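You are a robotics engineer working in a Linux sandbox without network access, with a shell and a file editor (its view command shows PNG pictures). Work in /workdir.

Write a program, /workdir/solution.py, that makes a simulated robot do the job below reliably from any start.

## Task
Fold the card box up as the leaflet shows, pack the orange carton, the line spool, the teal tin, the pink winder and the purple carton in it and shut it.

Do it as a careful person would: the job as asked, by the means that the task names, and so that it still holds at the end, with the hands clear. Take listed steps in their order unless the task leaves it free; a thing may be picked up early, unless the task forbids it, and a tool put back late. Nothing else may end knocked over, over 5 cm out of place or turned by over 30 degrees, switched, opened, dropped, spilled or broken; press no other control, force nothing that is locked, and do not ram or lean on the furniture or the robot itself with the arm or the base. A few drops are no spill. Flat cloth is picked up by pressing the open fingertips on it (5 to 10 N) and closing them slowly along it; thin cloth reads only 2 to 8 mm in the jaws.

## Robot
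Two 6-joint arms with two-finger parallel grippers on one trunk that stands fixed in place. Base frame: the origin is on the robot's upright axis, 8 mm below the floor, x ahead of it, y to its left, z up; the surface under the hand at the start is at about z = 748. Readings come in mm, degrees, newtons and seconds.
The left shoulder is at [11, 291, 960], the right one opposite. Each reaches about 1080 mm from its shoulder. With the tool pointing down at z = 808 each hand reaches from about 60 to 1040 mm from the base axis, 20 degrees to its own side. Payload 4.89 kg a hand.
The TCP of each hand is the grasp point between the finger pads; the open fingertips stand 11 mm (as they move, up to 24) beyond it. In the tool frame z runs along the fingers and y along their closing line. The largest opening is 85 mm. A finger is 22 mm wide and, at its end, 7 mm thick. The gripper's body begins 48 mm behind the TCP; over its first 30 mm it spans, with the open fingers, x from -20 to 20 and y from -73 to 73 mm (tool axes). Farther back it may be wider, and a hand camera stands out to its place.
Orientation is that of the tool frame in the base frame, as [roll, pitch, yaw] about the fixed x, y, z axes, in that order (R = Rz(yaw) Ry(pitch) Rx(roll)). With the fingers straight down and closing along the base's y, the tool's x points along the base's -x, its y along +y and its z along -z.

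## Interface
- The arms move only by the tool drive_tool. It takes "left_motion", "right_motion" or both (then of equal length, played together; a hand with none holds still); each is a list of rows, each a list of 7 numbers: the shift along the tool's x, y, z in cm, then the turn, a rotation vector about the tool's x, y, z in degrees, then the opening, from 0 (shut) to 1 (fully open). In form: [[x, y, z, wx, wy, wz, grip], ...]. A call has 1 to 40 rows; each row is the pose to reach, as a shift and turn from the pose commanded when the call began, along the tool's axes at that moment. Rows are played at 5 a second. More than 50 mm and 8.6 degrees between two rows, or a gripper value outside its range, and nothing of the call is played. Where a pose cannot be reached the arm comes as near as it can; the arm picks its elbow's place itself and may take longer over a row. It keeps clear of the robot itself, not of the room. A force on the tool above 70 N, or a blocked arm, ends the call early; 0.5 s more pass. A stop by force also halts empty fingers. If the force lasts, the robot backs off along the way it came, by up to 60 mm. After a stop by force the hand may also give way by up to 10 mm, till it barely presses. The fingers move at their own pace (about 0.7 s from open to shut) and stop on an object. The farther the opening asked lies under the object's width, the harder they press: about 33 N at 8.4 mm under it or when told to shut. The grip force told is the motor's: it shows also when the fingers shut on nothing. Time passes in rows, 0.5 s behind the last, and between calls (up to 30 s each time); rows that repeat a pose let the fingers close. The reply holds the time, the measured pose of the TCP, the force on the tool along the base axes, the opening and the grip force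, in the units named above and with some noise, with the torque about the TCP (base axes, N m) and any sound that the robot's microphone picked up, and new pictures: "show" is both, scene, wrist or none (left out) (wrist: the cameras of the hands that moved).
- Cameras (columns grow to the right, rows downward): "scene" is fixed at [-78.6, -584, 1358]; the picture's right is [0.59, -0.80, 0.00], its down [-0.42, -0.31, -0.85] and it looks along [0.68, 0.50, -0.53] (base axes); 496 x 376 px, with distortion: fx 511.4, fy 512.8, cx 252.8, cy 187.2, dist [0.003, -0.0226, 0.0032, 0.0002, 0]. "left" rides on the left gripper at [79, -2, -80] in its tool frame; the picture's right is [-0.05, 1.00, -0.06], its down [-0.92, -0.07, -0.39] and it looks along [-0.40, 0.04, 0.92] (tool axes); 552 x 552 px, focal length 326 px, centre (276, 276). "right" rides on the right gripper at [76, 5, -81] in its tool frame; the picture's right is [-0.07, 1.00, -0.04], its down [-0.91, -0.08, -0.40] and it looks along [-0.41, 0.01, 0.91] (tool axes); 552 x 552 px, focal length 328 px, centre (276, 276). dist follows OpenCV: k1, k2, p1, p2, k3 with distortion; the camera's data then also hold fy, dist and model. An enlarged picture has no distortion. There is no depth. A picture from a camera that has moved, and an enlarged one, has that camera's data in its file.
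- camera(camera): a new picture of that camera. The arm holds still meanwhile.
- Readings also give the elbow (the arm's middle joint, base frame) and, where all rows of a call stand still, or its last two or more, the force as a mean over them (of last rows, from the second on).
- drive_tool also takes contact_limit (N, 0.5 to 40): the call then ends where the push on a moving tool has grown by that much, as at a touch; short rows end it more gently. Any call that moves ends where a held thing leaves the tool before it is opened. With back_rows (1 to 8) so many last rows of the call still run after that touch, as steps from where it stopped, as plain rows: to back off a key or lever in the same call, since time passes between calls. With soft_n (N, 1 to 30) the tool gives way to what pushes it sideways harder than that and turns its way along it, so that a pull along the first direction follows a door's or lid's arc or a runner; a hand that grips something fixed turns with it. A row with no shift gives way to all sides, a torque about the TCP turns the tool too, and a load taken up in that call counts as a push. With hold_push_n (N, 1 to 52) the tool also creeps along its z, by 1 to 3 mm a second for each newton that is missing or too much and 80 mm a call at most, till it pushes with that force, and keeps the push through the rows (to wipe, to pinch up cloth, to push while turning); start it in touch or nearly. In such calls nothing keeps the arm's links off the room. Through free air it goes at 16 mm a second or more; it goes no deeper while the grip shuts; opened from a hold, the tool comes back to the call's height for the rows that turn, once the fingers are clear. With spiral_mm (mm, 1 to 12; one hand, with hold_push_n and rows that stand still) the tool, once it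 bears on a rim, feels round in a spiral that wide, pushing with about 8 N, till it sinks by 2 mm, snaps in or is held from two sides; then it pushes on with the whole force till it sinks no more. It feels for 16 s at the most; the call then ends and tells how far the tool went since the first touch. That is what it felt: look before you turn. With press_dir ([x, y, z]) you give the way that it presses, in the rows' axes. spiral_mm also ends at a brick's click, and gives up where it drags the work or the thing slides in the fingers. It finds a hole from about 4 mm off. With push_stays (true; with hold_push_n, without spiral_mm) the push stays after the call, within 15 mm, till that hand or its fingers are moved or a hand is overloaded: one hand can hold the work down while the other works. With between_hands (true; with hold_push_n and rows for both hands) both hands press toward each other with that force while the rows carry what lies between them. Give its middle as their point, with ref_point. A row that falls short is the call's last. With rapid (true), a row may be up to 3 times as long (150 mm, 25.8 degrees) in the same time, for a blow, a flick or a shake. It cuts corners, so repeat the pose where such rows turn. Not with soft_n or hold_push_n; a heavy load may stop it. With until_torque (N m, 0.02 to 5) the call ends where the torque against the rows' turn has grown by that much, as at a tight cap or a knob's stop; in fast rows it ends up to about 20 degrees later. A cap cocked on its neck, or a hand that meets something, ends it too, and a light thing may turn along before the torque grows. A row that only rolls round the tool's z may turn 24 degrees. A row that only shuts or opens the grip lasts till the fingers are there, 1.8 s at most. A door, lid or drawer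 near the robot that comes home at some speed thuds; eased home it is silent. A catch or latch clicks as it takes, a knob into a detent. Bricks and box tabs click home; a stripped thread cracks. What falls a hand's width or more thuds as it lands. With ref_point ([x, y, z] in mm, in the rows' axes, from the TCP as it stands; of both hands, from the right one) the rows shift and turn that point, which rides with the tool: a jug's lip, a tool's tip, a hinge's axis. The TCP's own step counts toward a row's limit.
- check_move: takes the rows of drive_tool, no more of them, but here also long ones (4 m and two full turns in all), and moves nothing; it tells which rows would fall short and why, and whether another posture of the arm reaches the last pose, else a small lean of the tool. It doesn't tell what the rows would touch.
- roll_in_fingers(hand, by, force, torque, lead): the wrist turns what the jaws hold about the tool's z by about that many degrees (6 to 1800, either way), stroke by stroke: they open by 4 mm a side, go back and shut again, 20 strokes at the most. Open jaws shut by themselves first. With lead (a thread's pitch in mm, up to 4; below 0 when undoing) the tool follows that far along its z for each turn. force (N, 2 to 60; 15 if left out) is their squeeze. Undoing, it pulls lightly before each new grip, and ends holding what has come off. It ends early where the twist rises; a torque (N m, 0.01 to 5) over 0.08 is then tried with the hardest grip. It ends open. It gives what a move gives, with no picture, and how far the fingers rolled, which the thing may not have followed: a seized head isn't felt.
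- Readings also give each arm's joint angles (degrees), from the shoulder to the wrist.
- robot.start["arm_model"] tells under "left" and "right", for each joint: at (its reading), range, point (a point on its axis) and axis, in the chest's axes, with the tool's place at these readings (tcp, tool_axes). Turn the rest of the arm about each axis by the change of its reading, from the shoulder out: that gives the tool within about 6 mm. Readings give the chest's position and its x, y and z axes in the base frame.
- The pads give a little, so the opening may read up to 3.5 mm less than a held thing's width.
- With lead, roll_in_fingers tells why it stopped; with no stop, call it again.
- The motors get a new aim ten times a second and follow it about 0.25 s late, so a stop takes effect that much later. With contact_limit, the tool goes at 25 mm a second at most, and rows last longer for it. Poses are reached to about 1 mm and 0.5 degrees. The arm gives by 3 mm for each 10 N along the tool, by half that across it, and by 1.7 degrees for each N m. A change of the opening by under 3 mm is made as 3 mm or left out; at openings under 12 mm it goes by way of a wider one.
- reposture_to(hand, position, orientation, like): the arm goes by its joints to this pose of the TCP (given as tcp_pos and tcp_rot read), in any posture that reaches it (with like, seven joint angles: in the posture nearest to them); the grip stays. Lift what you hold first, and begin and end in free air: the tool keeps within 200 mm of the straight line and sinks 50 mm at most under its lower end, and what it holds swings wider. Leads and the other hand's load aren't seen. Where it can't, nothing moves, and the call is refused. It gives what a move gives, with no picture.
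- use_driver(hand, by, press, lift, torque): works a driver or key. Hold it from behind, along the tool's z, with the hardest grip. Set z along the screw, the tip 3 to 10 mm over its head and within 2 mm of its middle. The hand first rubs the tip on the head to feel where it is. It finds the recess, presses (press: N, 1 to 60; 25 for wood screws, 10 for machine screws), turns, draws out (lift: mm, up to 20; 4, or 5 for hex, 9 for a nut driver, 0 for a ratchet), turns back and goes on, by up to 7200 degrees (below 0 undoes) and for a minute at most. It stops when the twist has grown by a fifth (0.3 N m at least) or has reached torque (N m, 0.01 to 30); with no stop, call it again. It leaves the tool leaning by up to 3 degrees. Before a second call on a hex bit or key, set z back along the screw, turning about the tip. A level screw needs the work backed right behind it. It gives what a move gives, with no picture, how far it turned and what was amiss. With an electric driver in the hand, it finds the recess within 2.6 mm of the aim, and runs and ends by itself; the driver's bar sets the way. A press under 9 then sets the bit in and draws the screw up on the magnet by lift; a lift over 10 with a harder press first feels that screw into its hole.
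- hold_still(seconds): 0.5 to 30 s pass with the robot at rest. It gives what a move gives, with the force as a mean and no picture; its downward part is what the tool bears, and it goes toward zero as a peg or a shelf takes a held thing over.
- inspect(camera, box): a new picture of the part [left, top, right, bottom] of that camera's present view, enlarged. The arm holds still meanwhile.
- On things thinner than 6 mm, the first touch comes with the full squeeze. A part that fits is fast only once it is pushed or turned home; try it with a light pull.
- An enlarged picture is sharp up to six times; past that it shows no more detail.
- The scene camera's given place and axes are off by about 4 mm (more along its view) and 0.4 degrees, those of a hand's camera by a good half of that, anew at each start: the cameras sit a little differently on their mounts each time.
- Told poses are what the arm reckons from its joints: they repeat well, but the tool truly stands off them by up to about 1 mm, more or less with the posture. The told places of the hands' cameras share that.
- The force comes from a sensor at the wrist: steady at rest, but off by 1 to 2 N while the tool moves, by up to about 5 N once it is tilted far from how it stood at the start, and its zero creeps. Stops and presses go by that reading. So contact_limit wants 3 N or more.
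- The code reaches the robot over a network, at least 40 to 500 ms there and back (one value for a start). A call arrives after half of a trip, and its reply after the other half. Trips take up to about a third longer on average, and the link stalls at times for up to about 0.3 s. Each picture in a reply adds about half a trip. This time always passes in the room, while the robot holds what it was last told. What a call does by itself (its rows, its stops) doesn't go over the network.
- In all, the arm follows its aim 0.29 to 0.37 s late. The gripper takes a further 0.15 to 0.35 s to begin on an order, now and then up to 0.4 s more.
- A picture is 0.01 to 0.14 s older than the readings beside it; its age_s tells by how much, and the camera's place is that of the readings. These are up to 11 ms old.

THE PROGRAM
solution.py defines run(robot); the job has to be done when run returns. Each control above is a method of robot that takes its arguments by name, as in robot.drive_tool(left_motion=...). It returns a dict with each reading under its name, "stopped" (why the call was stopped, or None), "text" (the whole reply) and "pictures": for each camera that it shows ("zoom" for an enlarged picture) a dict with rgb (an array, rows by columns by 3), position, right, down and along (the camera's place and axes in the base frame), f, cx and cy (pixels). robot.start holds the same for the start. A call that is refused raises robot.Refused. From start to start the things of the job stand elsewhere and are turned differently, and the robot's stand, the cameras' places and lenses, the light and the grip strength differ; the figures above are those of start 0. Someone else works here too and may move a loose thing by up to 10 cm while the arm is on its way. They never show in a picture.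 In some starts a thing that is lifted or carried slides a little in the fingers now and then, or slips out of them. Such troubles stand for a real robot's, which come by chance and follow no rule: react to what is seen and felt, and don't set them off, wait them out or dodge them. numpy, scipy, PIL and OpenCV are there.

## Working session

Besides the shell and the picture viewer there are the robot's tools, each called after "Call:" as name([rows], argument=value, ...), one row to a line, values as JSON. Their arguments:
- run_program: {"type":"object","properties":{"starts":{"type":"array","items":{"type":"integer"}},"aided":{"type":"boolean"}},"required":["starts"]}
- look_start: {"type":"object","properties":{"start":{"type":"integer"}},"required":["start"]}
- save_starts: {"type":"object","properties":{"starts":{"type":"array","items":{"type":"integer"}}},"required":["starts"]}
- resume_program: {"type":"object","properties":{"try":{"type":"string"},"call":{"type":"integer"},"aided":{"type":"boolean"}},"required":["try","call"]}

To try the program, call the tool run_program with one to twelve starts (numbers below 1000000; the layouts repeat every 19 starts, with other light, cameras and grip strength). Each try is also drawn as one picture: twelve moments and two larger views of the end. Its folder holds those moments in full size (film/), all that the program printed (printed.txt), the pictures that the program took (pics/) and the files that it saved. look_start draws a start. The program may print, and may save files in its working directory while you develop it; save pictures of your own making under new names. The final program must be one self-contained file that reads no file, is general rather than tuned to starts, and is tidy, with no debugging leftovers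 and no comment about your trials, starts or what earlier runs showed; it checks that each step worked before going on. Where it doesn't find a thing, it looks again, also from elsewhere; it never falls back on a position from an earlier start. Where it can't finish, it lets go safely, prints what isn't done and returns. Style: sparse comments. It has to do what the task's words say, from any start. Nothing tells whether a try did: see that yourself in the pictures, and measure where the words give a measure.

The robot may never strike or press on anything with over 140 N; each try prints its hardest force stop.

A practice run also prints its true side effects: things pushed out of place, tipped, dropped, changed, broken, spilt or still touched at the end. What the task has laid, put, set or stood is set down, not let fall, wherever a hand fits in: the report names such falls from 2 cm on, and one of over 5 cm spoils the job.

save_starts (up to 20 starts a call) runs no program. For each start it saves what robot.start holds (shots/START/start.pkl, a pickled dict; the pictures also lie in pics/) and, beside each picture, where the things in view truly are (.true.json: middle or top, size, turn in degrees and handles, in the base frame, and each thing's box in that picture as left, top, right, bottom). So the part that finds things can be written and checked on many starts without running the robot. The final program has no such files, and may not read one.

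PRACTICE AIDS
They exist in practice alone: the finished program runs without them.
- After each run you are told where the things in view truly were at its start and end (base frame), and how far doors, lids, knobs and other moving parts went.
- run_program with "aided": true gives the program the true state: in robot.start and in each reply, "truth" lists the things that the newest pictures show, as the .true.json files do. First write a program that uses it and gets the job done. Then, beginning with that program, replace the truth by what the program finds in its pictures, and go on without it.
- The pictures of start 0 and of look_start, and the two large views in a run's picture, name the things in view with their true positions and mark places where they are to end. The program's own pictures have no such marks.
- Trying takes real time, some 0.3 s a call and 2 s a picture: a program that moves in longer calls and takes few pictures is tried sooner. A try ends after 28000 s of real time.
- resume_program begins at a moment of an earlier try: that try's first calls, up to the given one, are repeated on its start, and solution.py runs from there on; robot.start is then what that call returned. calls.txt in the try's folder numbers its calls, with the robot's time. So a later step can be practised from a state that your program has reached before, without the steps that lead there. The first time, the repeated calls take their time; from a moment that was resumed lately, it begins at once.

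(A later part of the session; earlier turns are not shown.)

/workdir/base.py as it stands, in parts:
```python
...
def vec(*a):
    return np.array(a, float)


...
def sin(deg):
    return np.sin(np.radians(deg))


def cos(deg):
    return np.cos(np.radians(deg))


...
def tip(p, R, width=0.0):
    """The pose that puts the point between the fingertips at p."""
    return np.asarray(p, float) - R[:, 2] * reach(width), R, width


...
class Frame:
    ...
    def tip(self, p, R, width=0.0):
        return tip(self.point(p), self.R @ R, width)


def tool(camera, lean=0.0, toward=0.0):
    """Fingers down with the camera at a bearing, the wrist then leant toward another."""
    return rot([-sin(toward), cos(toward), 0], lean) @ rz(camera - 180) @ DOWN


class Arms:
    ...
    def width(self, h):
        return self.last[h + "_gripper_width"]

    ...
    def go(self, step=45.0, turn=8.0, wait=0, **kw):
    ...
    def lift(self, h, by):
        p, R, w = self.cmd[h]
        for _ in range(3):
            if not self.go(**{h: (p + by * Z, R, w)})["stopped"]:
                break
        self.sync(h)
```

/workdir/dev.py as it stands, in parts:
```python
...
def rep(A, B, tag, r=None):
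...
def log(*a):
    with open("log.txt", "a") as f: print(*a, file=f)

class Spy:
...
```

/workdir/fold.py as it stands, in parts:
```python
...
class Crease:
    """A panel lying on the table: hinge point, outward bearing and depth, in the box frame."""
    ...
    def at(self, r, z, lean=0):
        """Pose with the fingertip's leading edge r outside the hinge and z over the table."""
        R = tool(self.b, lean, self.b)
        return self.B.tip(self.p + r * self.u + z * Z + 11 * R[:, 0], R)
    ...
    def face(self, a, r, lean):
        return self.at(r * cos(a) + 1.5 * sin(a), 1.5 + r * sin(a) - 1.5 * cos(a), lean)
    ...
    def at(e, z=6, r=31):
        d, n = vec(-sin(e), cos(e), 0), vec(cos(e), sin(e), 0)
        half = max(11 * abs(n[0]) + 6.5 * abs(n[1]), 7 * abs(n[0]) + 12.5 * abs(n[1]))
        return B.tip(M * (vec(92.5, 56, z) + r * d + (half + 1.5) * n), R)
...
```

```bash
cd /workdir && ./lg && ./zm right 12 4 0.7
```

```text
/workdir/runs/019_start5
0 start L tip[0.5,24.2,7.5] F[-3.2,-0.3,33.5] w56 R tip[-0.0,-122.3,75.0] F[1.2,0.4,-0.7] w0 box[-1,4,2] -75 tilt0 FW=47 IW=6 LBE=85 LFE=85 LS=88 RBE=83 RS=86 WT=25
   !1 stopped in row 1 (left hand): the held thing left the tool; the commanded pose is now the measured one
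4 hold L tip[1.1,41.4,7.0] F[-2.9,-6.7,24.9] w53 R tip[-0.1,-122.1,74.8] F[0.7,0.6,-0.8] w0
6 r0 L tip[1.3,42.2,6.8] F[-2.9,-5.3,23.7] w53 R tip[-0.3,-54.9,54.2] F[0.3,-1.4,0.3] w34 box[-1,4,2] -75 tilt0 FW=86 IW=8 LBE=85 LFE=89 LS=88 RBE=83 RFE=89 RS=86 WT=37
7 r52 L tip[1.3,42.4,6.8] F[-2.3,-5.1,23.4] w53 R tip[-0.1,-47.1,48.0] F[1.8,-1.3,3.6] w34 box[-1,5,2] -75 tilt0 FW=90 IW=12 LBE=85 LFE=90 LS=88 RBE=83 RFE=90 RS=86 WT=50
8 r42 L tip[1.3,42.5,6.8] F[-2.3,-4.7,23.4] w53 R tip[-0.2,-44.3,41.3] F[0.4,-1.1,4.5] w34 box[-1,5,2] -75 tilt0 FW=90 IW=15 LBE=85 LFE=90 LS=88 RBE=83 RFE=90 RS=87 WT=69
9 r32 L tip[1.3,42.6,6.8] F[-2.7,-4.6,23.3] w53 R tip[-0.4,-43.2,35.2] F[0.7,-0.2,5.4] w34 box[-1,5,2] -75 tilt0 FW=90 IW=15 LBE=85 LFE=90 LS=88 RBE=83 RFE=90 RS=88 WT=88
10 r22 L tip[1.3,42.6,6.8] F[-2.7,-4.2,23.3] w53 R tip[-0.3,-42.1,26.6] F[1.7,1.4,7.8] w36 box[-1,5,2] -75 tilt0 FW=90 IW=21 LBE=85 LFE=90 LS=90 RBE=83 RFE=90 RS=90 WT=98
11 r12 L tip[1.3,42.6,6.7] F[-2.9,-4.6,23.5] w53 R tip[-0.4,-41.2,17.1] F[1.7,2.9,7.2] w38 box[-1,5,2] -75 tilt0 FW=90 IW=42 LBE=85 LFE=90 LS=90 RBE=83 RFE=90 RS=90 WT=98
12 w26 L tip[1.4,42.6,6.7] F[-2.9,-4.6,23.4] w53 R tip[-0.7,-45.1,14.7] F[0.6,2.4,4.3] w26 box[-1,5,2] -75 tilt0 FW=90 IW=49 LBE=85 LFE=89 LS=90 RBE=83 RFE=89 RS=90 WT=97
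13 w18 L tip[1.4,42.4,6.7] F[-2.7,-5.4,23.8] w53 R tip[-0.5,-46.7,13.6] F[0.4,9.9,0.9] w21 box[0,5,2] -75 tilt0 FW=88 IW=58 LBE=85 LFE=89 LS=90 RBE=83 RFE=89 RS=90 WT=97
14 w12 L tip[1.8,41.3,6.7] F[-2.8,-8.7,24.6] w53 R tip[-0.0,-48.0,14.4] F[1.2,16.0,-0.6] w20 box[0,3,2] -75 tilt0 FW=88 IW=60 LBE=85 LFE=89 LS=90 RBE=83 RFE=89 RS=90 WT=96
15 w6 L tip[1.8,40.9,6.7] F[-3.0,-9.6,24.8] w53 R tip[-0.0,-48.3,14.4] F[1.1,14.2,-0.4] w20 box[0,3,2] -75 tilt0 FW=88 IW=61 LBE=85 LFE=89 LS=90 RBE=83 RFE=89 RS=90 WT=95
16 open L tip[1.8,40.9,6.8] F[-2.6,-9.0,24.4] w53 R tip[-0.6,-50.9,13.8] F[0.2,8.0,2.0] w26 box[0,3,2] -75 tilt0 FW=88 IW=60 LBE=85 LFE=89 LS=90 RBE=83 RFE=89 RS=90 WT=96
17 out L tip[1.8,41.0,6.7] F[-2.7,-8.0,23.2] w53 R tip[-0.4,-53.8,70.2] F[0.3,-0.3,-0.1] w24 box[0,3,2] -75 tilt0 FW=52 IW=33 LBE=85 LFE=87 LS=90 RBE=83 RFE=87 RS=90 WT=56
    end FW=52 IW=34 LBE=85 LFE=87 LS=90 RFE=87 RS=90 WT=57
81 219.3 s camera
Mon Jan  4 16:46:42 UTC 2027
```

View /workdir/v/a.png

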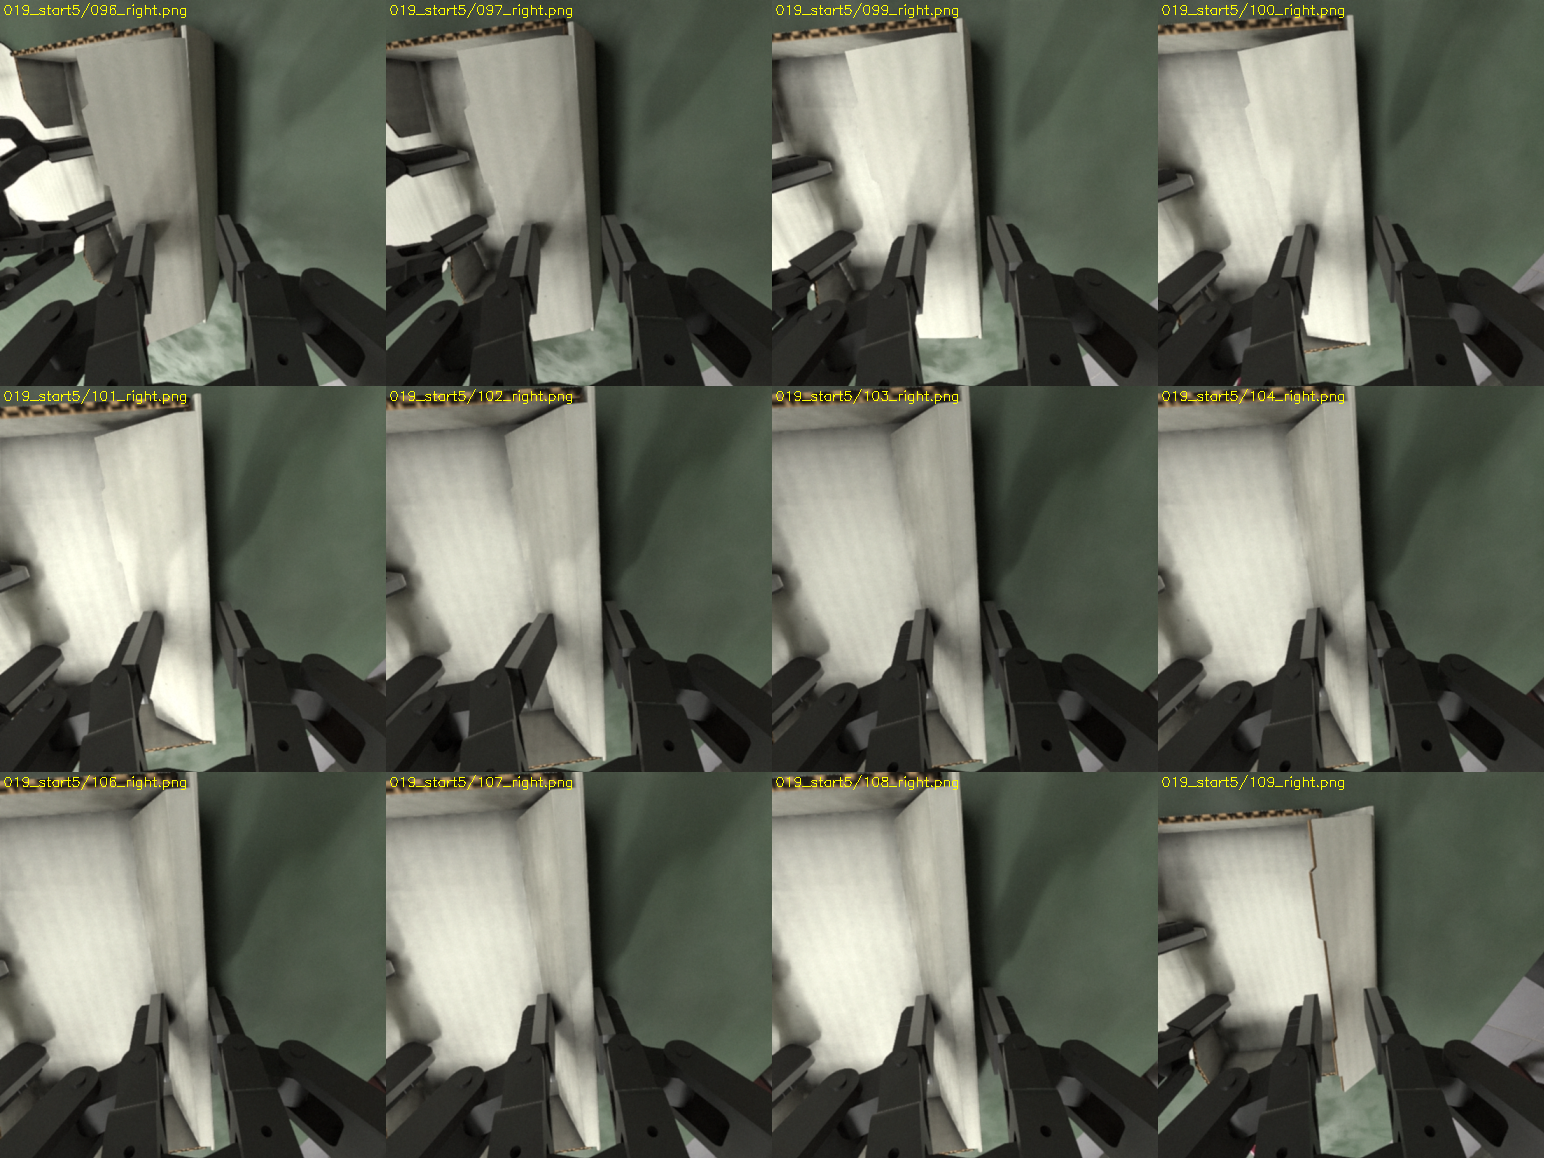

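```bash
cd /workdir && cat > main.py <<'E'
def run(robot):
    robot=Spy(robot)
    A = Arms(robot)
    B = Frame([691,-50,730.3],-75)
    y0=-56.8; h="right"
    def inner(y, z, lean, w=34):
        R = tool(0, lean, -90)
        return B.tip(vec(0, y0 + y, z) - w / 2 * vec(0, cos(lean), sin(lean)), R, w)
    A.cmd["left"]=B.tip([0,42,3+11*sin(25)-.48*25],tool(90,25,90),50)
    A.cmd["right"]=inner(31,12,0)
    A.go(right=inner(31,14,0,32))
    A.lift("left",75)
    A.go(left=B.tip([-190,-40,60],tool(180,30,180),50)); rep(A,B,"away")
    A.go(right=inner(31,13,-15,38),turn=3,show="wrist"); rep(A,B,"lean")
    for w in (32,27,22,17,12,0):
        v=max(w,16)
        A.go(right=inner(31-(38-v)*cos(15),13+(38-v)*sin(15),-15,v)[:2]+(w,),step=2,wait=3,show="wrist"); rep(A,B,"w%d"%w)
    for lean in (-10,-5,0):
        v=A.width(h)
        A.go(right=inner(v-2,16,lean,v)[:2]+(0,),turn=2,wait=3,show="wrist"); rep(A,B,"l%d"%lean)
    A.go(**{h: inner(12 + 3.5, 15, 0, 24)}, wait=3, show="wrist"); rep(A, B, "open")
    A.go(**{h: inner(12 + 3.5, 70, 0, 24)}, show="wrist"); rep(A, B, "out")
E
./mk fold.py main.py
```

```text
(no output)
```

Call:
resume_program(try="019_start5", call=74, aided=true)

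```text
start 5: the program ran to its end; ended at 240 s after 16 calls; force stops 0; side effects: set box front is still touched; set box inner is still touched; picture: runs/020_start5/film.png
truly, at the start (base frame, mm): card box middle [687.0, -49.0, 732.0], turned -75.0 degrees; orange carton middle [507.0, -216.0, 741.0], turned -52.0 degrees; card box inside top [689.0, -49.0, 733.0], turned -75.0 degrees; line spool middle [610.0, -377.0, 740.0], turned 57.0 degrees; teal tin middle [593.0, -284.0, 740.0], turned 132.0 degrees; pink winder middle [693.0, 177.0, 739.0], turned -156.0 degrees; purple carton middle [900.0, 110.0, 740.0], turned -117.0 degrees; card box left front ear middle [582.0, 37.0, 732.0], turned to 0.0 degrees (shut 90.0, open 0.0); card box left side middle [658.0, 58.0, 732.0], turned to 0.0 degrees (shut 90.0, open 0.0); card box left back ear middle [733.0, 78.0, 732.0], turned to 0.0 degrees (shut 90.0, open 0.0); card box wall top middle [590.0, -75.0, 732.0], turned to -0.0 degrees (shut 90.0, open 0.0); card box front wall middle [612.0, -70.0, 732.0], turned to -0.0 degrees (shut 90.0, open 0.0); card box inner wall middle [569.0, -81.0, 732.0], turned to 0.0 degrees (shut 90.0, open 0.0); card box right front ear middle [640.0, -176.0, 732.0], turned to 0.0 degrees (shut 90.0, open 0.0); card box back wall middle [763.0, -28.0, 732.0], turned to -0.0 degrees (shut 90.0, open 0.0); card box left lid wing middle [809.0, 89.0, 732.0], turned to 0.0 degrees (shut 90.0, open 0.0)
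truly, at the end (base frame, mm): card box middle [679.0, -53.0, 779.0], turned -75.0 degrees; orange carton middle [507.0, -216.0, 741.0], turned -52.0 degrees; card box inside top [681.0, -53.0, 780.0], turned -75.0 degrees; pink winder middle [693.0, 177.0, 739.0], turned -156.0 degrees; purple carton middle [900.0, 110.0, 740.0], turned -117.0 degrees; card box inner wall middle [643.0, -63.0, 815.0], turned to 52.9 degrees (shut 90.0, open 0.0); card box wall top middle [625.0, -68.0, 825.0], turned to 75.6 degrees (shut 90.0, open 0.0); card box front wall middle [622.0, -69.0, 805.0], turned to 81.0 degrees (shut 90.0, open 0.0); card box left front ear middle [610.0, -2.0, 804.0], turned to 88.9 degrees (shut 90.0, open 0.0); card box right front ear middle [646.0, -133.0, 805.0], turned to 88.9 degrees (shut 90.0, open 0.0); card box left side middle [658.0, 36.0, 798.0], turned to 90.2 degrees (shut 90.0, open 0.0); card box right side middle [706.0, -141.0, 798.0], turned to 90.2 degrees (shut 90.0, open 0.0); card box left back ear middle [718.0, 30.0, 790.0], turned to 85.3 degrees (shut 90.0, open 0.0); card box right back ear middle [756.0, -105.0, 790.0], turned to 83.4 degrees (shut 90.0, open 0.0); card box back wall middle [754.0, -33.0, 768.0], turned to -0.1 degrees (shut 90.0, open 0.0); card box lid middle [824.0, -14.0, 759.0], turned to 0.5 degrees (shut 90.0, open 0.0)
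truly, parts that move: card box left front ear turns from 90 (shut) to 0 (open) degrees: 0 at the start, 0 to 90.1 on the way, 88.9 at the end; card box left side turns from 90 (shut) to 0 (open) degrees: 0 at the start, 0 to 90.2 on the way, 90.2 at the end; card box left back ear turns from 90 (shut) to 0 (open) degrees: 0 at the start, 0 to 85.4 on the way, 85.3 at the end; card box wall top turns from 90 (shut) to 0 (open) degrees: -0 at the start, -0 to 98.5 on the way, 75.6 at the end; card box front wall turns from 90 (shut) to 0 (open) degrees: -0 at the start, -0 to 90.7 on the way, 81 at the end; card box inner wall turns from 90 (shut) to 0 (open) degrees: 0 at the start, 0 to 52.9 on the way, 52.9 at the end; card box right front ear turns from 90 (shut) to 0 (open) degrees: 0 at the start, 0 to 90.3 on the way, 88.9 at the end; card box back wall turns from 90 (shut) to 0 (open) degrees: -0 at the start, -0.1 to 2 on the way, -0.1 at the end
```

```bash
cd /workdir && ./lg | sed 's/L tip.*R tip/R/' && ./zm right 12 4 0.5
```

```text
/workdir/runs/020_start5
   !2 stopped in row 2 (left hand): the held thing left the tool; the commanded pose is now the measured one
4 away R[-0.8,-41.8,15.6] F[0.2,-0.7,0.6] w34
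5 lean R[0.3,-45.1,18.2] F[-0.1,-0.4,0.8] w40 box[1,2,3] -75 tilt1 BW=1 FW=87 IW=37 LBE=85 LFE=89 LS=90 RBE=83 RFE=89 RS=90 WT=97
6 w32 R[-0.3,-46.9,19.7] F[-0.3,-0.2,0.1] w40 box[0,0,4] -75 tilt2 BW=1 FW=87 IW=41 LBE=85 LFE=89 LS=90 RBE=83 RFE=89 RS=90 WT=93
7 w27 R[-0.1,-49.6,20.9] F[0.5,0.6,0.3] w40 box[0,-3,5] -75 tilt2 BW=1 FW=86 IW=42 LBE=85 LFE=89 LS=90 RBE=83 RFE=89 RS=90 WT=92
8 w22 R[0.2,-51.8,21.9] F[-1.2,-0.1,0.4] w40 box[1,-5,5] -75 tilt3 BW=1 FW=86 IW=42 LBE=85 LFE=89 LS=90 LID=1 RBE=83 RFE=89 RS=90 WT=91
9 w17 R[-0.3,-53.9,23.0] F[0.6,0.6,0.4] w40 box[0,-8,6] -75 tilt3 BW=1 FW=86 IW=42 LBE=85 LFE=89 LS=90 LID=1 RBE=83 RFE=89 RS=90 WT=91
10 w12 R[-0.7,-54.8,23.0] F[0.4,0.4,0.0] w40 box[0,-9,6] -75 tilt3 BW=1 FW=86 IW=43 LBE=85 LFE=89 LS=90 LID=1 RBE=83 RFE=89 RS=90 WT=91
11 w0 R[-0.7,-54.8,23.0] F[0.1,0.4,-0.2] w40 box[0,-9,6] -75 tilt3 BW=2 FW=86 IW=43 LBE=85 LFE=89 LS=90 LID=1 RBE=83 RFE=89 RS=90 WT=90
12 l-10 R[-0.1,-39.6,20.6] F[0.3,-0.2,-0.2] w40 box[1,6,4] -75 tilt2 BW=1 FW=85 IW=43 LBE=85 LFE=89 LS=90 RBE=83 RFE=89 RS=90 WT=88
13 l-5 R[-0.6,-39.6,18.6] F[0.5,-0.6,0.4] w40 box[0,6,2] -75 tilt0 FW=84 IW=44 LBE=85 LFE=89 LS=90 RBE=83 RFE=89 RS=90 WT=85
14 l0 R[-0.1,-39.3,18.9] F[0.9,1.5,3.9] w40 box[1,6,2] -75 tilt0 FW=83 IW=44 LBE=85 LFE=89 LS=90 RBE=83 RFE=89 RS=90 WT=83
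15 open R[-0.3,-53.6,16.8] F[0.5,0.4,0.7] w37 box[0,-8,2] -75 tilt0 FW=83 IW=52 LBE=85 LFE=89 LS=90 RBE=83 RFE=89 RS=90 WT=80
16 out R[-0.2,-54.1,71.4] F[0.9,0.2,-0.4] w37 box[0,-12,48] -75 tilt7 FW=81 IW=52 LBE=85 LFE=88 LS=90 RBE=83 RFE=88 RS=90 WT=75
90 239.8 s drive_tool
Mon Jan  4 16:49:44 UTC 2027
```

View /workdir/v/a.png

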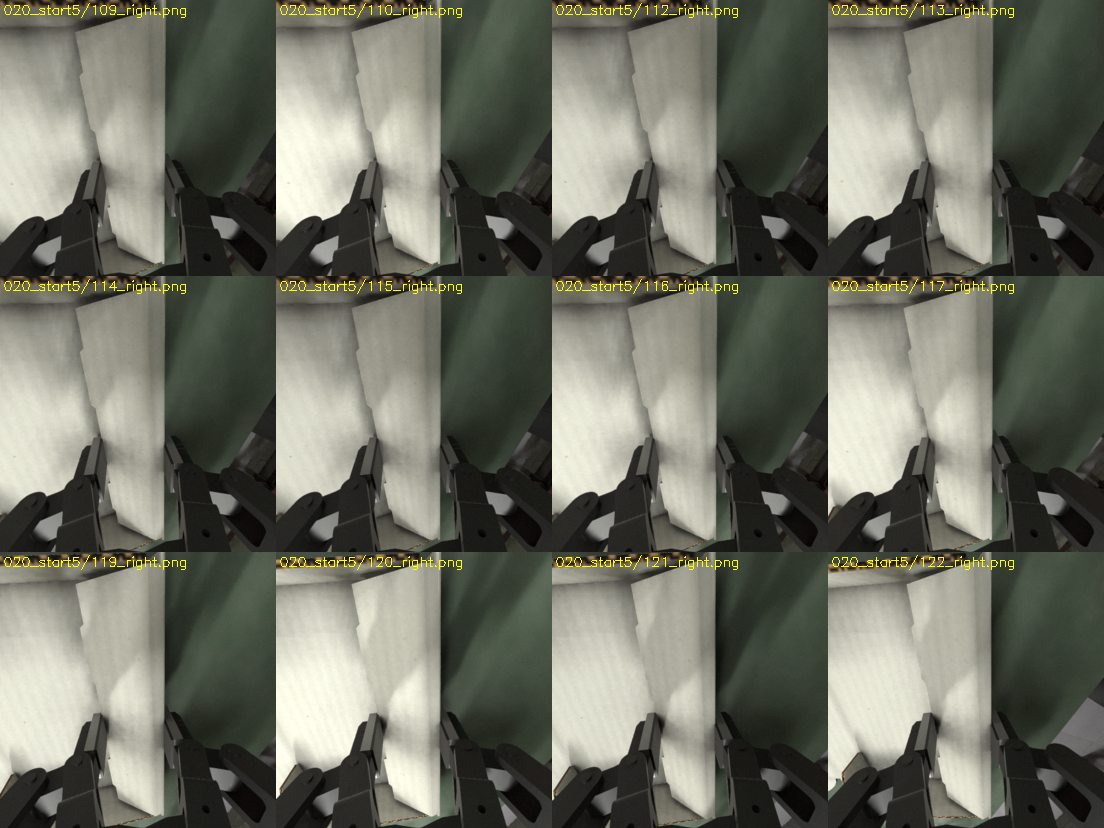

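```bash
cd /workdir && cat > main.py <<'E'
def run(robot):
    robot=Spy(robot)
    A = Arms(robot)
    B = Frame([691,-50,730.3],-75)
    y0=-56.8; h="right"
    def inner(y, z, lean, w=34):
        R = tool(0, lean, -90)
        return B.tip(vec(0, y0 + y, z) - w / 2 * vec(0, cos(lean), sin(lean)), R, w)
    A.cmd["left"]=B.tip([0,42,3+11*sin(25)-.48*25],tool(90,25,90),50)
    A.cmd["right"]=inner(24,12,0,26)
    A.lift("left",75)
    A.go(left=B.tip([-190,-40,60],tool(180,30,180),50)); rep(A,B,"away")
    A.go(right=inner(25,14,-8,29),turn=3,show="wrist"); rep(A,B,"lean")
    for w in (22,16,0):
        A.go(right=A.cmd[h][:2]+(w,),wait=4,show="wrist"); rep(A,B,"w%d"%w); log(A.last["right_finger_force"])
    for lean in (-4,0,4,0,-8,0):
        v=A.width(h)
        A.go(right=inner(v/2+10,16,lean,v)[:2]+(0,),turn=2,wait=3,show="wrist"); rep(A,B,"l%d"%lean)
    A.go(**{h: inner(12 + 10, 15, 0, 24)}, wait=3, show="wrist"); rep(A, B, "open")
    A.go(**{h: inner(30 + 10, 15, 0, 60)}, wait=3, show="wrist"); rep(A, B, "open")
E
./mk fold.py main.py
```

```text
(no output)
```

Call:
resume_program(try="019_start5", call=75, aided=true)

```text
start 5: the program ran to its end; ended at 243 s after 15 calls; force stops 0; side effects: set box front is still touched; picture: runs/021_start5/film.png
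truly, at the start (base frame, mm): card box middle [687.0, -49.0, 732.0], turned -75.0 degrees; orange carton middle [507.0, -216.0, 741.0], turned -52.0 degrees; card box inside top [689.0, -49.0, 733.0], turned -75.0 degrees; line spool middle [610.0, -377.0, 740.0], turned 57.0 degrees; teal tin middle [593.0, -284.0, 740.0], turned 132.0 degrees; pink winder middle [693.0, 177.0, 739.0], turned -156.0 degrees; purple carton middle [900.0, 110.0, 740.0], turned -117.0 degrees; card box left front ear middle [582.0, 37.0, 732.0], turned to 0.0 degrees (shut 90.0, open 0.0); card box left side middle [658.0, 58.0, 732.0], turned to 0.0 degrees (shut 90.0, open 0.0); card box left back ear middle [733.0, 78.0, 732.0], turned to 0.0 degrees (shut 90.0, open 0.0); card box wall top middle [590.0, -75.0, 732.0], turned to -0.0 degrees (shut 90.0, open 0.0); card box front wall middle [612.0, -70.0, 732.0], turned to -0.0 degrees (shut 90.0, open 0.0); card box inner wall middle [569.0, -81.0, 732.0], turned to 0.0 degrees (shut 90.0, open 0.0); card box right front ear middle [640.0, -176.0, 732.0], turned to 0.0 degrees (shut 90.0, open 0.0); card box back wall middle [763.0, -28.0, 732.0], turned to -0.0 degrees (shut 90.0, open 0.0); card box left lid wing middle [809.0, 89.0, 732.0], turned to 0.0 degrees (shut 90.0, open 0.0)
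truly, at the end (base frame, mm): card box middle [695.0, -49.0, 732.0], turned -75.0 degrees; orange carton middle [507.0, -216.0, 741.0], turned -52.0 degrees; card box inside top [697.0, -48.0, 733.0], turned -75.0 degrees; pink winder middle [693.0, 177.0, 739.0], turned -156.0 degrees; purple carton middle [900.0, 110.0, 740.0], turned -117.0 degrees; card box inner wall middle [635.0, -65.0, 778.0], turned to 39.8 degrees (shut 90.0, open 0.0); card box front wall middle [627.0, -67.0, 747.0], turned to 54.0 degrees (shut 90.0, open 0.0); card box wall top middle [618.0, -70.0, 766.0], turned to 57.0 degrees (shut 90.0, open 0.0); card box left front ear middle [623.0, 2.0, 750.0], turned to 87.1 degrees (shut 90.0, open 0.0); card box right front ear middle [658.0, -129.0, 750.0], turned to 87.1 degrees (shut 90.0, open 0.0); card box left side middle [672.0, 40.0, 751.0], turned to 90.3 degrees (shut 90.0, open 0.0); card box right side middle [719.0, -137.0, 751.0], turned to 90.3 degrees (shut 90.0, open 0.0); card box left back ear middle [733.0, 34.0, 750.0], turned to 85.3 degrees (shut 90.0, open 0.0); card box right back ear middle [770.0, -101.0, 750.0], turned to 83.4 degrees (shut 90.0, open 0.0); card box back wall middle [771.0, -28.0, 732.0], turned to -0.0 degrees (shut 90.0, open 0.0); card box lid middle [841.0, -9.0, 732.0], turned to 0.0 degrees (shut 90.0, open 0.0)
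truly, parts that move: card box left front ear turns from 90 (shut) to 0 (open) degrees: 0 at the start, 0 to 87.1 on the way, 87.1 at the end; card box left side turns from 90 (shut) to 0 (open) degrees: 0 at the start, 0 to 90.3 on the way, 90.3 at the end; card box left back ear turns from 90 (shut) to 0 (open) degrees: 0 at the start, 0 to 85.4 on the way, 85.3 at the end; card box wall top turns from 90 (shut) to 0 (open) degrees: -0 at the start, -0 to 98.5 on the way, 57 at the end; card box front wall turns from 90 (shut) to 0 (open) degrees: -0 at the start, -0 to 90.7 on the way, 54 at the end; card box inner wall turns from 90 (shut) to 0 (open) degrees: 0 at the start, 0 to 72 on the way, 39.8 at the end; card box right front ear turns from 90 (shut) to 0 (open) degrees: 0 at the start, 0 to 90 on the way, 87.1 at the end; card box back wall turns from 90 (shut) to 0 (open) degrees: -0 at the start, -0 to 0.5 on the way, -0 at the end
```

```bash
cd /workdir && ./lg | sed 's/L tip.*R tip/R/' && ./zm right 12 4 0.5
```

```text
/workdir/runs/021_start5
   !1 stopped in row 2 (left hand): the held thing left the tool; the commanded pose is now the measured one
3 away R[-0.4,-45.2,14.3] F[0.9,0.4,1.3] w27
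4 lean R[-0.0,-46.6,16.5] F[-0.7,-0.2,0.2] w31 box[1,2,2] -75 tilt0 FW=89 IW=45 LBE=85 LS=90 RBE=83 RFE=89 RS=90 WT=97
5 w22 R[-0.3,-46.9,16.9] F[0.2,-0.3,2.7] w24 box[0,4,2] -75 tilt0 FW=90 IW=54 LBE=85 LS=90 RBE=83 RFE=89 RS=90 WT=97
3.9
6 w16 R[-0.3,-46.4,17.0] F[0.3,-1.3,2.3] w22 box[0,5,2] -75 tilt0 FW=90 IW=57 LBE=85 LS=90 RBE=83 RFE=90 RS=90 WT=96
11.9
7 w0 R[-0.3,-46.8,17.4] F[0.2,-1.2,3.1] w22 box[0,4,2] -75 tilt0 FW=90 IW=58 LBE=85 LS=90 RBE=83 RFE=90 RS=90 WT=95
19.6
8 l-4 R[-0.3,-47.6,18.5] F[0.6,-0.6,3.0] w20 box[0,3,2] -75 tilt0 FW=90 IW=58 LBE=85 LS=90 RBE=83 RFE=90 RS=90 WT=95
9 l0 R[-0.5,-48.2,18.2] F[0.8,-1.7,3.8] w18 box[0,4,2] -75 tilt0 FW=88 IW=60 LBE=85 LS=90 RBE=83 RFE=89 RS=90 WT=96
10 l4 R[-0.4,-47.8,18.4] F[0.8,-1.6,5.2] w18 box[0,4,2] -75 tilt0 FW=88 IW=60 LBE=85 LS=90 RBE=83 RFE=89 RS=90 WT=96
11 l0 R[-0.2,-47.2,19.0] F[0.6,-0.6,5.0] w18 box[0,5,2] -75 tilt0 FW=88 IW=60 LBE=85 LS=90 RBE=83 RFE=89 RS=90 WT=96
12 l-8 R[-0.5,-46.4,21.2] F[1.0,-1.0,5.7] w19 box[-1,5,2] -75 tilt0 FW=90 IW=68 LBE=85 LS=90 RBE=83 RFE=90 RS=90 WT=88
13 l0 R[-0.5,-47.3,20.0] F[0.5,-3.1,10.0] w16 box[0,5,2] -75 tilt0 FW=88 IW=72 LBE=85 LS=90 RBE=83 RFE=89 RS=90 WT=88
14 open R[-0.5,-47.4,16.2] F[0.7,1.2,2.3] w25 box[0,2,2] -75 tilt0 FW=87 IW=59 LBE=85 LS=90 RBE=83 RFE=89 RS=90 WT=88
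15 open R[-0.5,-47.9,15.8] F[0.1,-0.2,0.4] w60 box[0,4,2] -75 tilt0 FW=54 IW=39 LBE=85 LS=90 RBE=83 RFE=87 RS=90 WT=57
90 242.9 s drive_tool
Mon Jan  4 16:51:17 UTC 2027
```

```bash
cd /workdir && cat > main.py <<'E'
def run(robot):
    robot=Spy(robot)
    A = Arms(robot)
    B = Frame([691,-50,730.3],-75)
    y0=-55.5
    A.cmd["left"]=B.tip([0,20,3+11*sin(30)-.48*40],tool(90,30,90),50)
    C = Crease(B, (0, y0), -90, 81.5)
    A.go(right=[C.at(62,60,35)]+[C.face(a, 70, 35) for a in range(50, 101, 10)],step=10)
    A.go(right=[C.at(-33 * sin(b) + 1.5 * cos(b), 40.5 + 33 * cos(b) + 1.5 * sin(b), 35) for b in range(30, 81, 10)], step=7, show="wrist"); rep(A, B, "over")
    R=tool(-90,33,-90)
    A.go(right=[B.tip([0,y0+8,46],R),B.tip([0,y0-1.5,41],R)],step=4,show="wrist"); rep(A,B,"corner")
    A.go(right=B.tip([0,y0-1.5+3.2,40.5-9],R),step=3,show="wrist"); rep(A,B,"press")
    A.lift("left",40)
    be=20
    L=tool(90,be,90)
    def E(y,z): return B.tip(vec(0,y0+y,z)+11*L[:,0],L)
    def arc(f,r,k=0): return E(6.3+r*sin(f)+1.5*cos(f)-k*cos(be), 39+max(f-82,0)*.1-r*cos(f)+1.5*sin(f)+k*sin(be))
    A.go(left=[E(60,80),E(24,80)],step=20,wait=2,show="wrist"); rep(A,B,"above")
    A.go(left=[arc(f,36.8,6+(f-70)/12) for f in range(130,69,-10)],step=6,show="wrist"); rep(A,B,"f70")
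    A.go(left=[arc(f,31) for f in range(60,29,-10)],step=5,show="wrist"); rep(A,B,"f30")
    for y in (18,13,8,3,-2,-7):
        A.go(left=E(y,14.5),step=2,show="wrist"); rep(A,B,"y%d"%y)
        if A.last["stopped"]: return
    A.go(left=E(-5,8),step=2,show="wrist"); rep(A,B,"down")
    A.go(left=[E(18,12),E(40,50)],step=5,show="wrist"); rep(A,B,"off")
    A.lift("right",40)
    rep(A,B,"end",robot.camera(camera="left"))
E
./mk fold.py main.py
```

```text
(no output)
```

Call:
resume_program(try="018_start5", call=63, aided=true)

```text
start 5: the program ran to its end; ended at 225 s after 19 calls; force stops 0; side effects: none; picture: runs/022_start5/film.png
truly, at the start (base frame, mm): card box middle [687.0, -49.0, 732.0], turned -75.0 degrees; orange carton middle [507.0, -216.0, 741.0], turned -52.0 degrees; card box inside top [689.0, -49.0, 733.0], turned -75.0 degrees; line spool middle [610.0, -377.0, 740.0], turned 57.0 degrees; teal tin middle [593.0, -284.0, 740.0], turned 132.0 degrees; pink winder middle [693.0, 177.0, 739.0], turned -156.0 degrees; purple carton middle [900.0, 110.0, 740.0], turned -117.0 degrees; card box left front ear middle [582.0, 37.0, 732.0], turned to 0.0 degrees (shut 90.0, open 0.0); card box left side middle [658.0, 58.0, 732.0], turned to 0.0 degrees (shut 90.0, open 0.0); card box left back ear middle [733.0, 78.0, 732.0], turned to 0.0 degrees (shut 90.0, open 0.0); card box wall top middle [590.0, -75.0, 732.0], turned to -0.0 degrees (shut 90.0, open 0.0); card box front wall middle [612.0, -70.0, 732.0], turned to -0.0 degrees (shut 90.0, open 0.0); card box inner wall middle [569.0, -81.0, 732.0], turned to 0.0 degrees (shut 90.0, open 0.0); card box right front ear middle [640.0, -176.0, 732.0],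 turned to 0.0 degrees (shut 90.0, open 0.0); card box back wall middle [763.0, -28.0, 732.0], turned to -0.0 degrees (shut 90.0, open 0.0); card box left lid wing middle [809.0, 89.0, 732.0], turned to 0.0 degrees (shut 90.0, open 0.0)
truly, at the end (base frame, mm): card box middle [705.0, -45.0, 732.0], turned -75.0 degrees; orange carton middle [507.0, -216.0, 741.0], turned -52.0 degrees; card box inside top [706.0, -45.0, 733.0], turned -75.0 degrees; teal tin middle [593.0, -284.0, 740.0], turned 132.0 degrees; pink winder middle [693.0, 177.0, 739.0], turned -156.0 degrees; purple carton middle [901.0, 112.0, 740.0], turned -114.0 degrees; card box inner wall middle [631.0, -66.0, 784.0], turned to 6.1 degrees (shut 90.0, open 0.0); card box wall top middle [624.0, -68.0, 763.0], turned to 56.9 degrees (shut 90.0, open 0.0); card box front wall middle [635.0, -64.0, 746.0], turned to 47.5 degrees (shut 90.0, open 0.0); card box right front ear middle [668.0, -126.0, 750.0], turned to 86.6 degrees (shut 90.0, open 0.0); card box left front ear middle [632.0, 5.0, 750.0], turned to 86.6 degrees (shut 90.0, open 0.0); card box right side middle [729.0, -134.0, 751.0], turned to 90.3 degrees (shut 90.0, open 0.0); card box left side middle [680.0, 43.0, 751.0], turned to 90.3 degrees (shut 90.0, open 0.0); card box right back ear middle [779.0, -97.0, 750.0], turned to 83.4 degrees (shut 90.0, open 0.0); card box left back ear middle [742.0, 37.0, 750.0], turned to 85.3 degrees (shut 90.0, open 0.0); card box back wall middle [780.0, -25.0, 732.0], turned to 0.0 degrees (shut 90.0, open 0.0)
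truly, parts that move: card box left front ear turns from 90 (shut) to 0 (open) degrees: 0 at the start, 0 to 90.3 on the way, 86.6 at the end; card box left side turns from 90 (shut) to 0 (open) degrees: 0 at the start, 0 to 90.6 on the way, 90.3 at the end; card box left back ear turns from 90 (shut) to 0 (open) degrees: 0 at the start, 0 to 85.4 on the way, 85.3 at the end; card box wall top turns from 90 (shut) to 0 (open) degrees: -0 at the start, -0 to 105.9 on the way, 56.9 at the end; card box front wall turns from 90 (shut) to 0 (open) degrees: -0 at the start, -0 to 90.8 on the way, 47.5 at the end; card box inner wall turns from 90 (shut) to 0 (open) degrees: 0 at the start, 0 to 10.8 on the way, 6.1 at the end; card box right front ear turns from 90 (shut) to 0 (open) degrees: 0 at the start, 0 to 90.1 on the way, 86.6 at the end; card box back wall turns from 90 (shut) to 0 (open) degrees: -0 at the start, -0 to -0 on the way, 0 at the end
```

```bash
cd /workdir && ./lg | sed -E 's/ [LR](BE|S)=[0-9]*//g' && ./zm left 12 4 0.5
```

```text
/workdir/runs/022_start5
2 over L tip[0.4,24.2,7.5] F[-2.6,-0.0,33.1] w56 R tip[0.6,-32.9,46.8] F[2.4,-3.8,11.2] w0 box[-1,4,2] -75 tilt0 FW=90 IW=10 LFE=90 RFE=90 WT=83
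3 corner L tip[0.4,24.2,7.5] F[-3.0,-0.2,33.7] w56 R tip[0.9,-57.0,45.1] F[1.1,-2.2,8.6] w0 box[-1,4,2] -75 tilt0 FW=54 IW=9 LFE=86 RFE=86 WT=92
4 press L tip[0.4,24.2,7.5] F[-2.5,0.6,32.4] w56 R tip[0.5,-55.5,42.8] F[4.2,-8.8,24.4] w0 box[-1,4,2] -75 tilt0 FW=55 IW=5 LFE=87 RFE=87 WT=105
   !5 stopped in row 1 (left hand): the held thing left the tool; the commanded pose is now the measured one
7 above L tip[0.3,-21.4,76.1] F[-1.1,-1.3,-0.1] w0 R tip[0.6,-55.5,44.5] F[1.0,-1.1,3.9] w0 box[-1,11,2] -74 tilt0 FW=49 IW=7 LFE=87 RFE=87 WT=90
8 f70 L tip[0.8,-9.7,25.6] F[-0.6,-1.8,0.1] w0 R tip[0.6,-55.5,44.5] F[1.1,-1.2,3.7] w0 box[-1,11,2] -74 tilt0 FW=49 IW=7 LFE=87 RFE=87 WT=90
9 f30 L tip[0.1,-22.5,9.1] F[-0.4,-1.4,-0.2] w0 R tip[0.6,-55.5,44.5] F[1.2,-1.3,4.2] w0 box[-1,11,2] -74 tilt0 FW=49 IW=7 LFE=87 RFE=87 WT=90
10 y18 L tip[0.6,-27.4,10.5] F[-0.4,-1.6,-0.5] w0 R tip[0.6,-55.5,44.5] F[0.9,-0.9,3.2] w0 box[-1,11,2] -74 tilt0 FW=49 IW=7 LFE=87 RFE=87 WT=90
11 y13 L tip[0.6,-32.0,10.7] F[-0.4,-1.6,-0.5] w0 R tip[0.6,-55.4,44.4] F[1.1,-1.2,3.6] w0 box[-1,11,2] -74 tilt0 FW=49 IW=7 LFE=87 RFE=87 WT=90
12 y8 L tip[0.6,-36.6,10.3] F[-1.1,-1.0,-0.8] w0 R tip[0.6,-55.4,44.4] F[1.5,-0.8,3.7] w0 box[-1,11,2] -74 tilt0 FW=49 IW=7 LFE=87 RFE=87 WT=90
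13 y3 L tip[0.3,-41.1,10.4] F[-2.0,2.6,-1.2] w0 R tip[0.7,-56.0,44.2] F[1.1,-4.3,4.1] w0 box[-1,11,2] -74 tilt0 FW=48 IW=8 LFE=87 RFE=87 WT=90
14 y-2 L tip[0.1,-43.6,10.6] F[-1.5,9.0,-0.2] w0 R tip[0.3,-57.8,43.8] F[1.0,-10.2,4.7] w0 box[-1,11,2] -75 tilt0 FW=44 IW=8 LFE=86 RFE=86 WT=90
15 y-7 L tip[-0.3,-46.8,10.6] F[1.3,14.5,-0.7] w0 R tip[0.1,-59.6,44.2] F[0.5,-16.1,6.6] w0 box[-1,11,2] -75 tilt0 FW=40 IW=8 LFE=86 RFE=86 WT=91
16 down L tip[0.1,-47.4,6.3] F[-0.4,6.6,2.8] w0 R tip[0.5,-56.5,43.1] F[0.8,-5.9,2.6] w0 box[-1,11,2] -75 tilt0 FW=35 IW=10 LFE=85 RFE=85 WT=97
17 off L tip[0.2,-5.0,46.3] F[-0.8,-1.4,-0.8] w0 R tip[0.8,-54.7,43.1] F[0.8,-0.7,2.9] w0 box[-1,12,2] -75 tilt0 FW=40 IW=10 LFE=86 RFE=86 WT=96
19 end L tip[0.3,-5.2,46.3] F[-0.6,-1.6,-0.6] w0 R tip[0.8,-55.3,82.6] F[0.9,0.4,-0.5] w0 box[-1,15,2] -75 tilt0 FW=47 IW=6 LFE=86 RFE=86 WT=56
82 224.2 s camera
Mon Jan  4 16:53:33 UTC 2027
```

View /workdir/v/a.png

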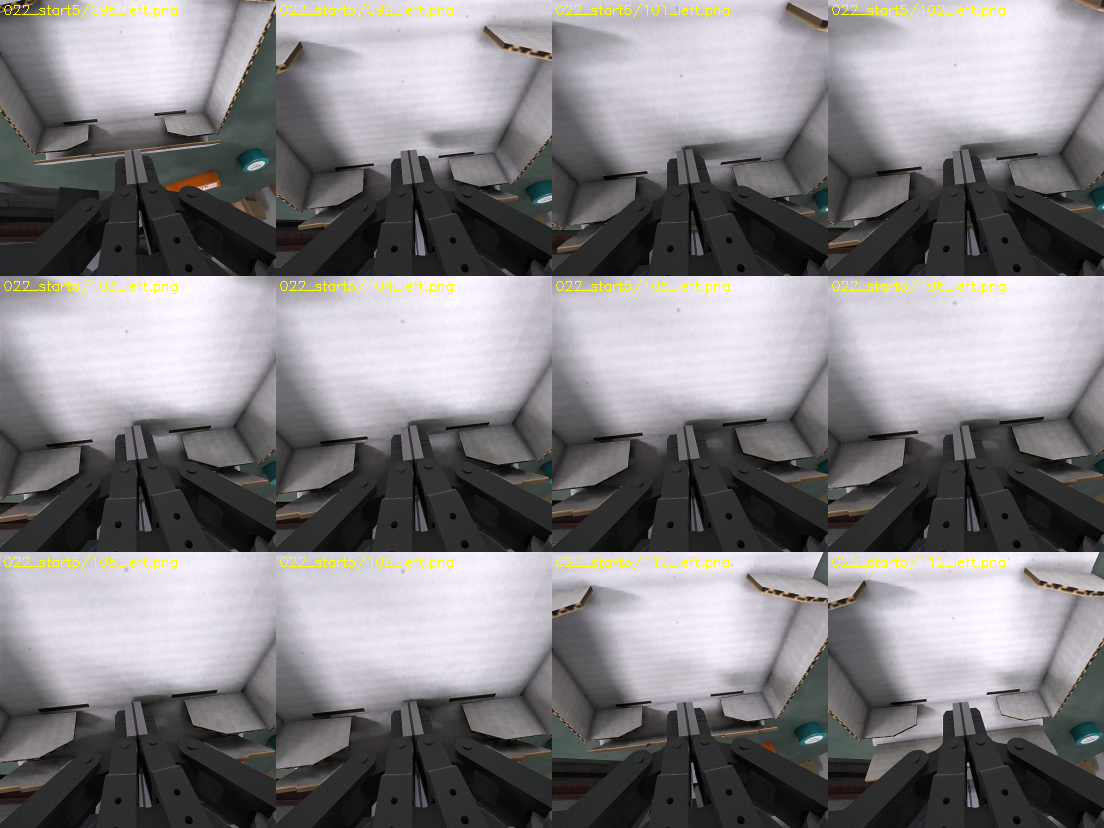

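```bash
cd /workdir && python3 - <<'E'
s=open('main.py').read()
a=s.index("    A.go(right=[C.at(62"); b=s.index("    be=20")
s=s[:a]+'''    def mat(a,b,s=11,off=1.5): return C.at(38.2*cos(a)+s*cos(a+b)+off*sin(a+b),1.5+38.2*sin(a)+s*sin(a+b)-off*cos(a+b),33)
    A.go(right=[C.at(55,45,33)]+[mat(a,25) for a in range(40, 91, 10)]+[mat(90,b) for b in (40,57)],step=8,show="wrist"); rep(A,B,"corner")
    R=tool(-90,33,-90)
    A.go(right=B.tip([0,y0-1.5+3.2,40.5-9],R),step=3,show="wrist"); rep(A,B,"press")
    p,R,w=A.cmd["left"]
    A.go(left=[(p+10*Z,R,w+12)],wait=2)
    A.lift("left",40); rep(A,B,"lifted")
'''+s[b:]
open('main.py','w').write(s)
E
./mk fold.py main.py
```

```text
(no output)
```

Call:
resume_program(try="018_start5", call=63, aided=true)

```text
start 5: the program ran to its end; ended at 223 s after 18 calls; force stops 0; side effects: none; picture: runs/023_start5/film.png
truly, at the start (base frame, mm): card box middle [687.0, -49.0, 732.0], turned -75.0 degrees; orange carton middle [507.0, -216.0, 741.0], turned -52.0 degrees; card box inside top [689.0, -49.0, 733.0], turned -75.0 degrees; line spool middle [610.0, -377.0, 740.0], turned 57.0 degrees; teal tin middle [593.0, -284.0, 740.0], turned 132.0 degrees; pink winder middle [693.0, 177.0, 739.0], turned -156.0 degrees; purple carton middle [900.0, 110.0, 740.0], turned -117.0 degrees; card box left front ear middle [582.0, 37.0, 732.0], turned to 0.0 degrees (shut 90.0, open 0.0); card box left side middle [658.0, 58.0, 732.0], turned to 0.0 degrees (shut 90.0, open 0.0); card box left back ear middle [733.0, 78.0, 732.0], turned to 0.0 degrees (shut 90.0, open 0.0); card box wall top middle [590.0, -75.0, 732.0], turned to -0.0 degrees (shut 90.0, open 0.0); card box front wall middle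 [612.0, -70.0, 732.0], turned to -0.0 degrees (shut 90.0, open 0.0); card box inner wall middle [569.0, -81.0, 732.0], turned to 0.0 degrees (shut 90.0, open 0.0); card box right front ear middle [640.0, -176.0, 732.0], turned to 0.0 degrees (shut 90.0, open 0.0); card box back wall middle [763.0, -28.0, 732.0], turned to -0.0 degrees (shut 90.0, open 0.0); card box left lid wing middle [809.0, 89.0, 732.0], turned to 0.0 degrees (shut 90.0, open 0.0)
truly, at the end (base frame, mm): card box middle [695.0, -48.0, 732.0], turned -75.0 degrees; orange carton middle [507.0, -216.0, 741.0], turned -52.0 degrees; card box inside top [697.0, -48.0, 733.0], turned -75.0 degrees; teal tin middle [593.0, -284.0, 740.0], turned 132.0 degrees; pink winder middle [693.0, 177.0, 739.0], turned -156.0 degrees; purple carton middle [900.0, 111.0, 740.0], turned -116.0 degrees; card box inner wall middle [634.0, -65.0, 777.0], turned to 43.1 degrees (shut 90.0, open 0.0); card box wall top middle [617.0, -70.0, 765.0], turned to 56.3 degrees (shut 90.0, open 0.0); card box front wall middle [627.0, -67.0, 747.0], turned to 52.4 degrees (shut 90.0, open 0.0); card box left front ear middle [623.0, 2.0, 750.0], turned to 86.9 degrees (shut 90.0, open 0.0); card box right front ear middle [658.0, -129.0, 750.0], turned to 86.9 degrees (shut 90.0, open 0.0); card box left back ear middle [732.0, 34.0, 750.0], turned to 85.3 degrees (shut 90.0, open 0.0); card box left side middle [671.0, 40.0, 751.0], turned to 90.2 degrees (shut 90.0, open 0.0); card box right back ear middle [770.0, -100.0, 750.0], turned to 83.3 degrees (shut 90.0, open 0.0); card box right side middle [720.0, -137.0, 751.0], turned to 90.2 degrees (shut 90.0, open 0.0); card box back wall middle [771.0, -28.0, 732.0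], turned to 0.0 degrees (shut 90.0, open 0.0)
truly, parts that move: card box left front ear turns from 90 (shut) to 0 (open) degrees: 0 at the start, 0 to 92.4 on the way, 86.9 at the end; card box left side turns from 90 (shut) to 0 (open) degrees: 0 at the start, 0 to 90.2 on the way, 90.2 at the end; card box left back ear turns from 90 (shut) to 0 (open) degrees: 0 at the start, 0 to 85.4 on the way, 85.3 at the end; card box wall top turns from 90 (shut) to 0 (open) degrees: -0 at the start, -0 to 98.1 on the way, 56.3 at the end; card box front wall turns from 90 (shut) to 0 (open) degrees: -0 at the start, -0 to 90.9 on the way, 52.4 at the end; card box inner wall turns from 90 (shut) to 0 (open) degrees: 0 at the start, 0 to 79.3 on the way, 43.1 at the end; card box right front ear turns from 90 (shut) to 0 (open) degrees: 0 at the start, 0 to 90.7 on the way, 86.9 at the end; card box back wall turns from 90 (shut) to 0 (open) degrees: -0 at the start, -0 to -0 on the way, 0 at the end
```

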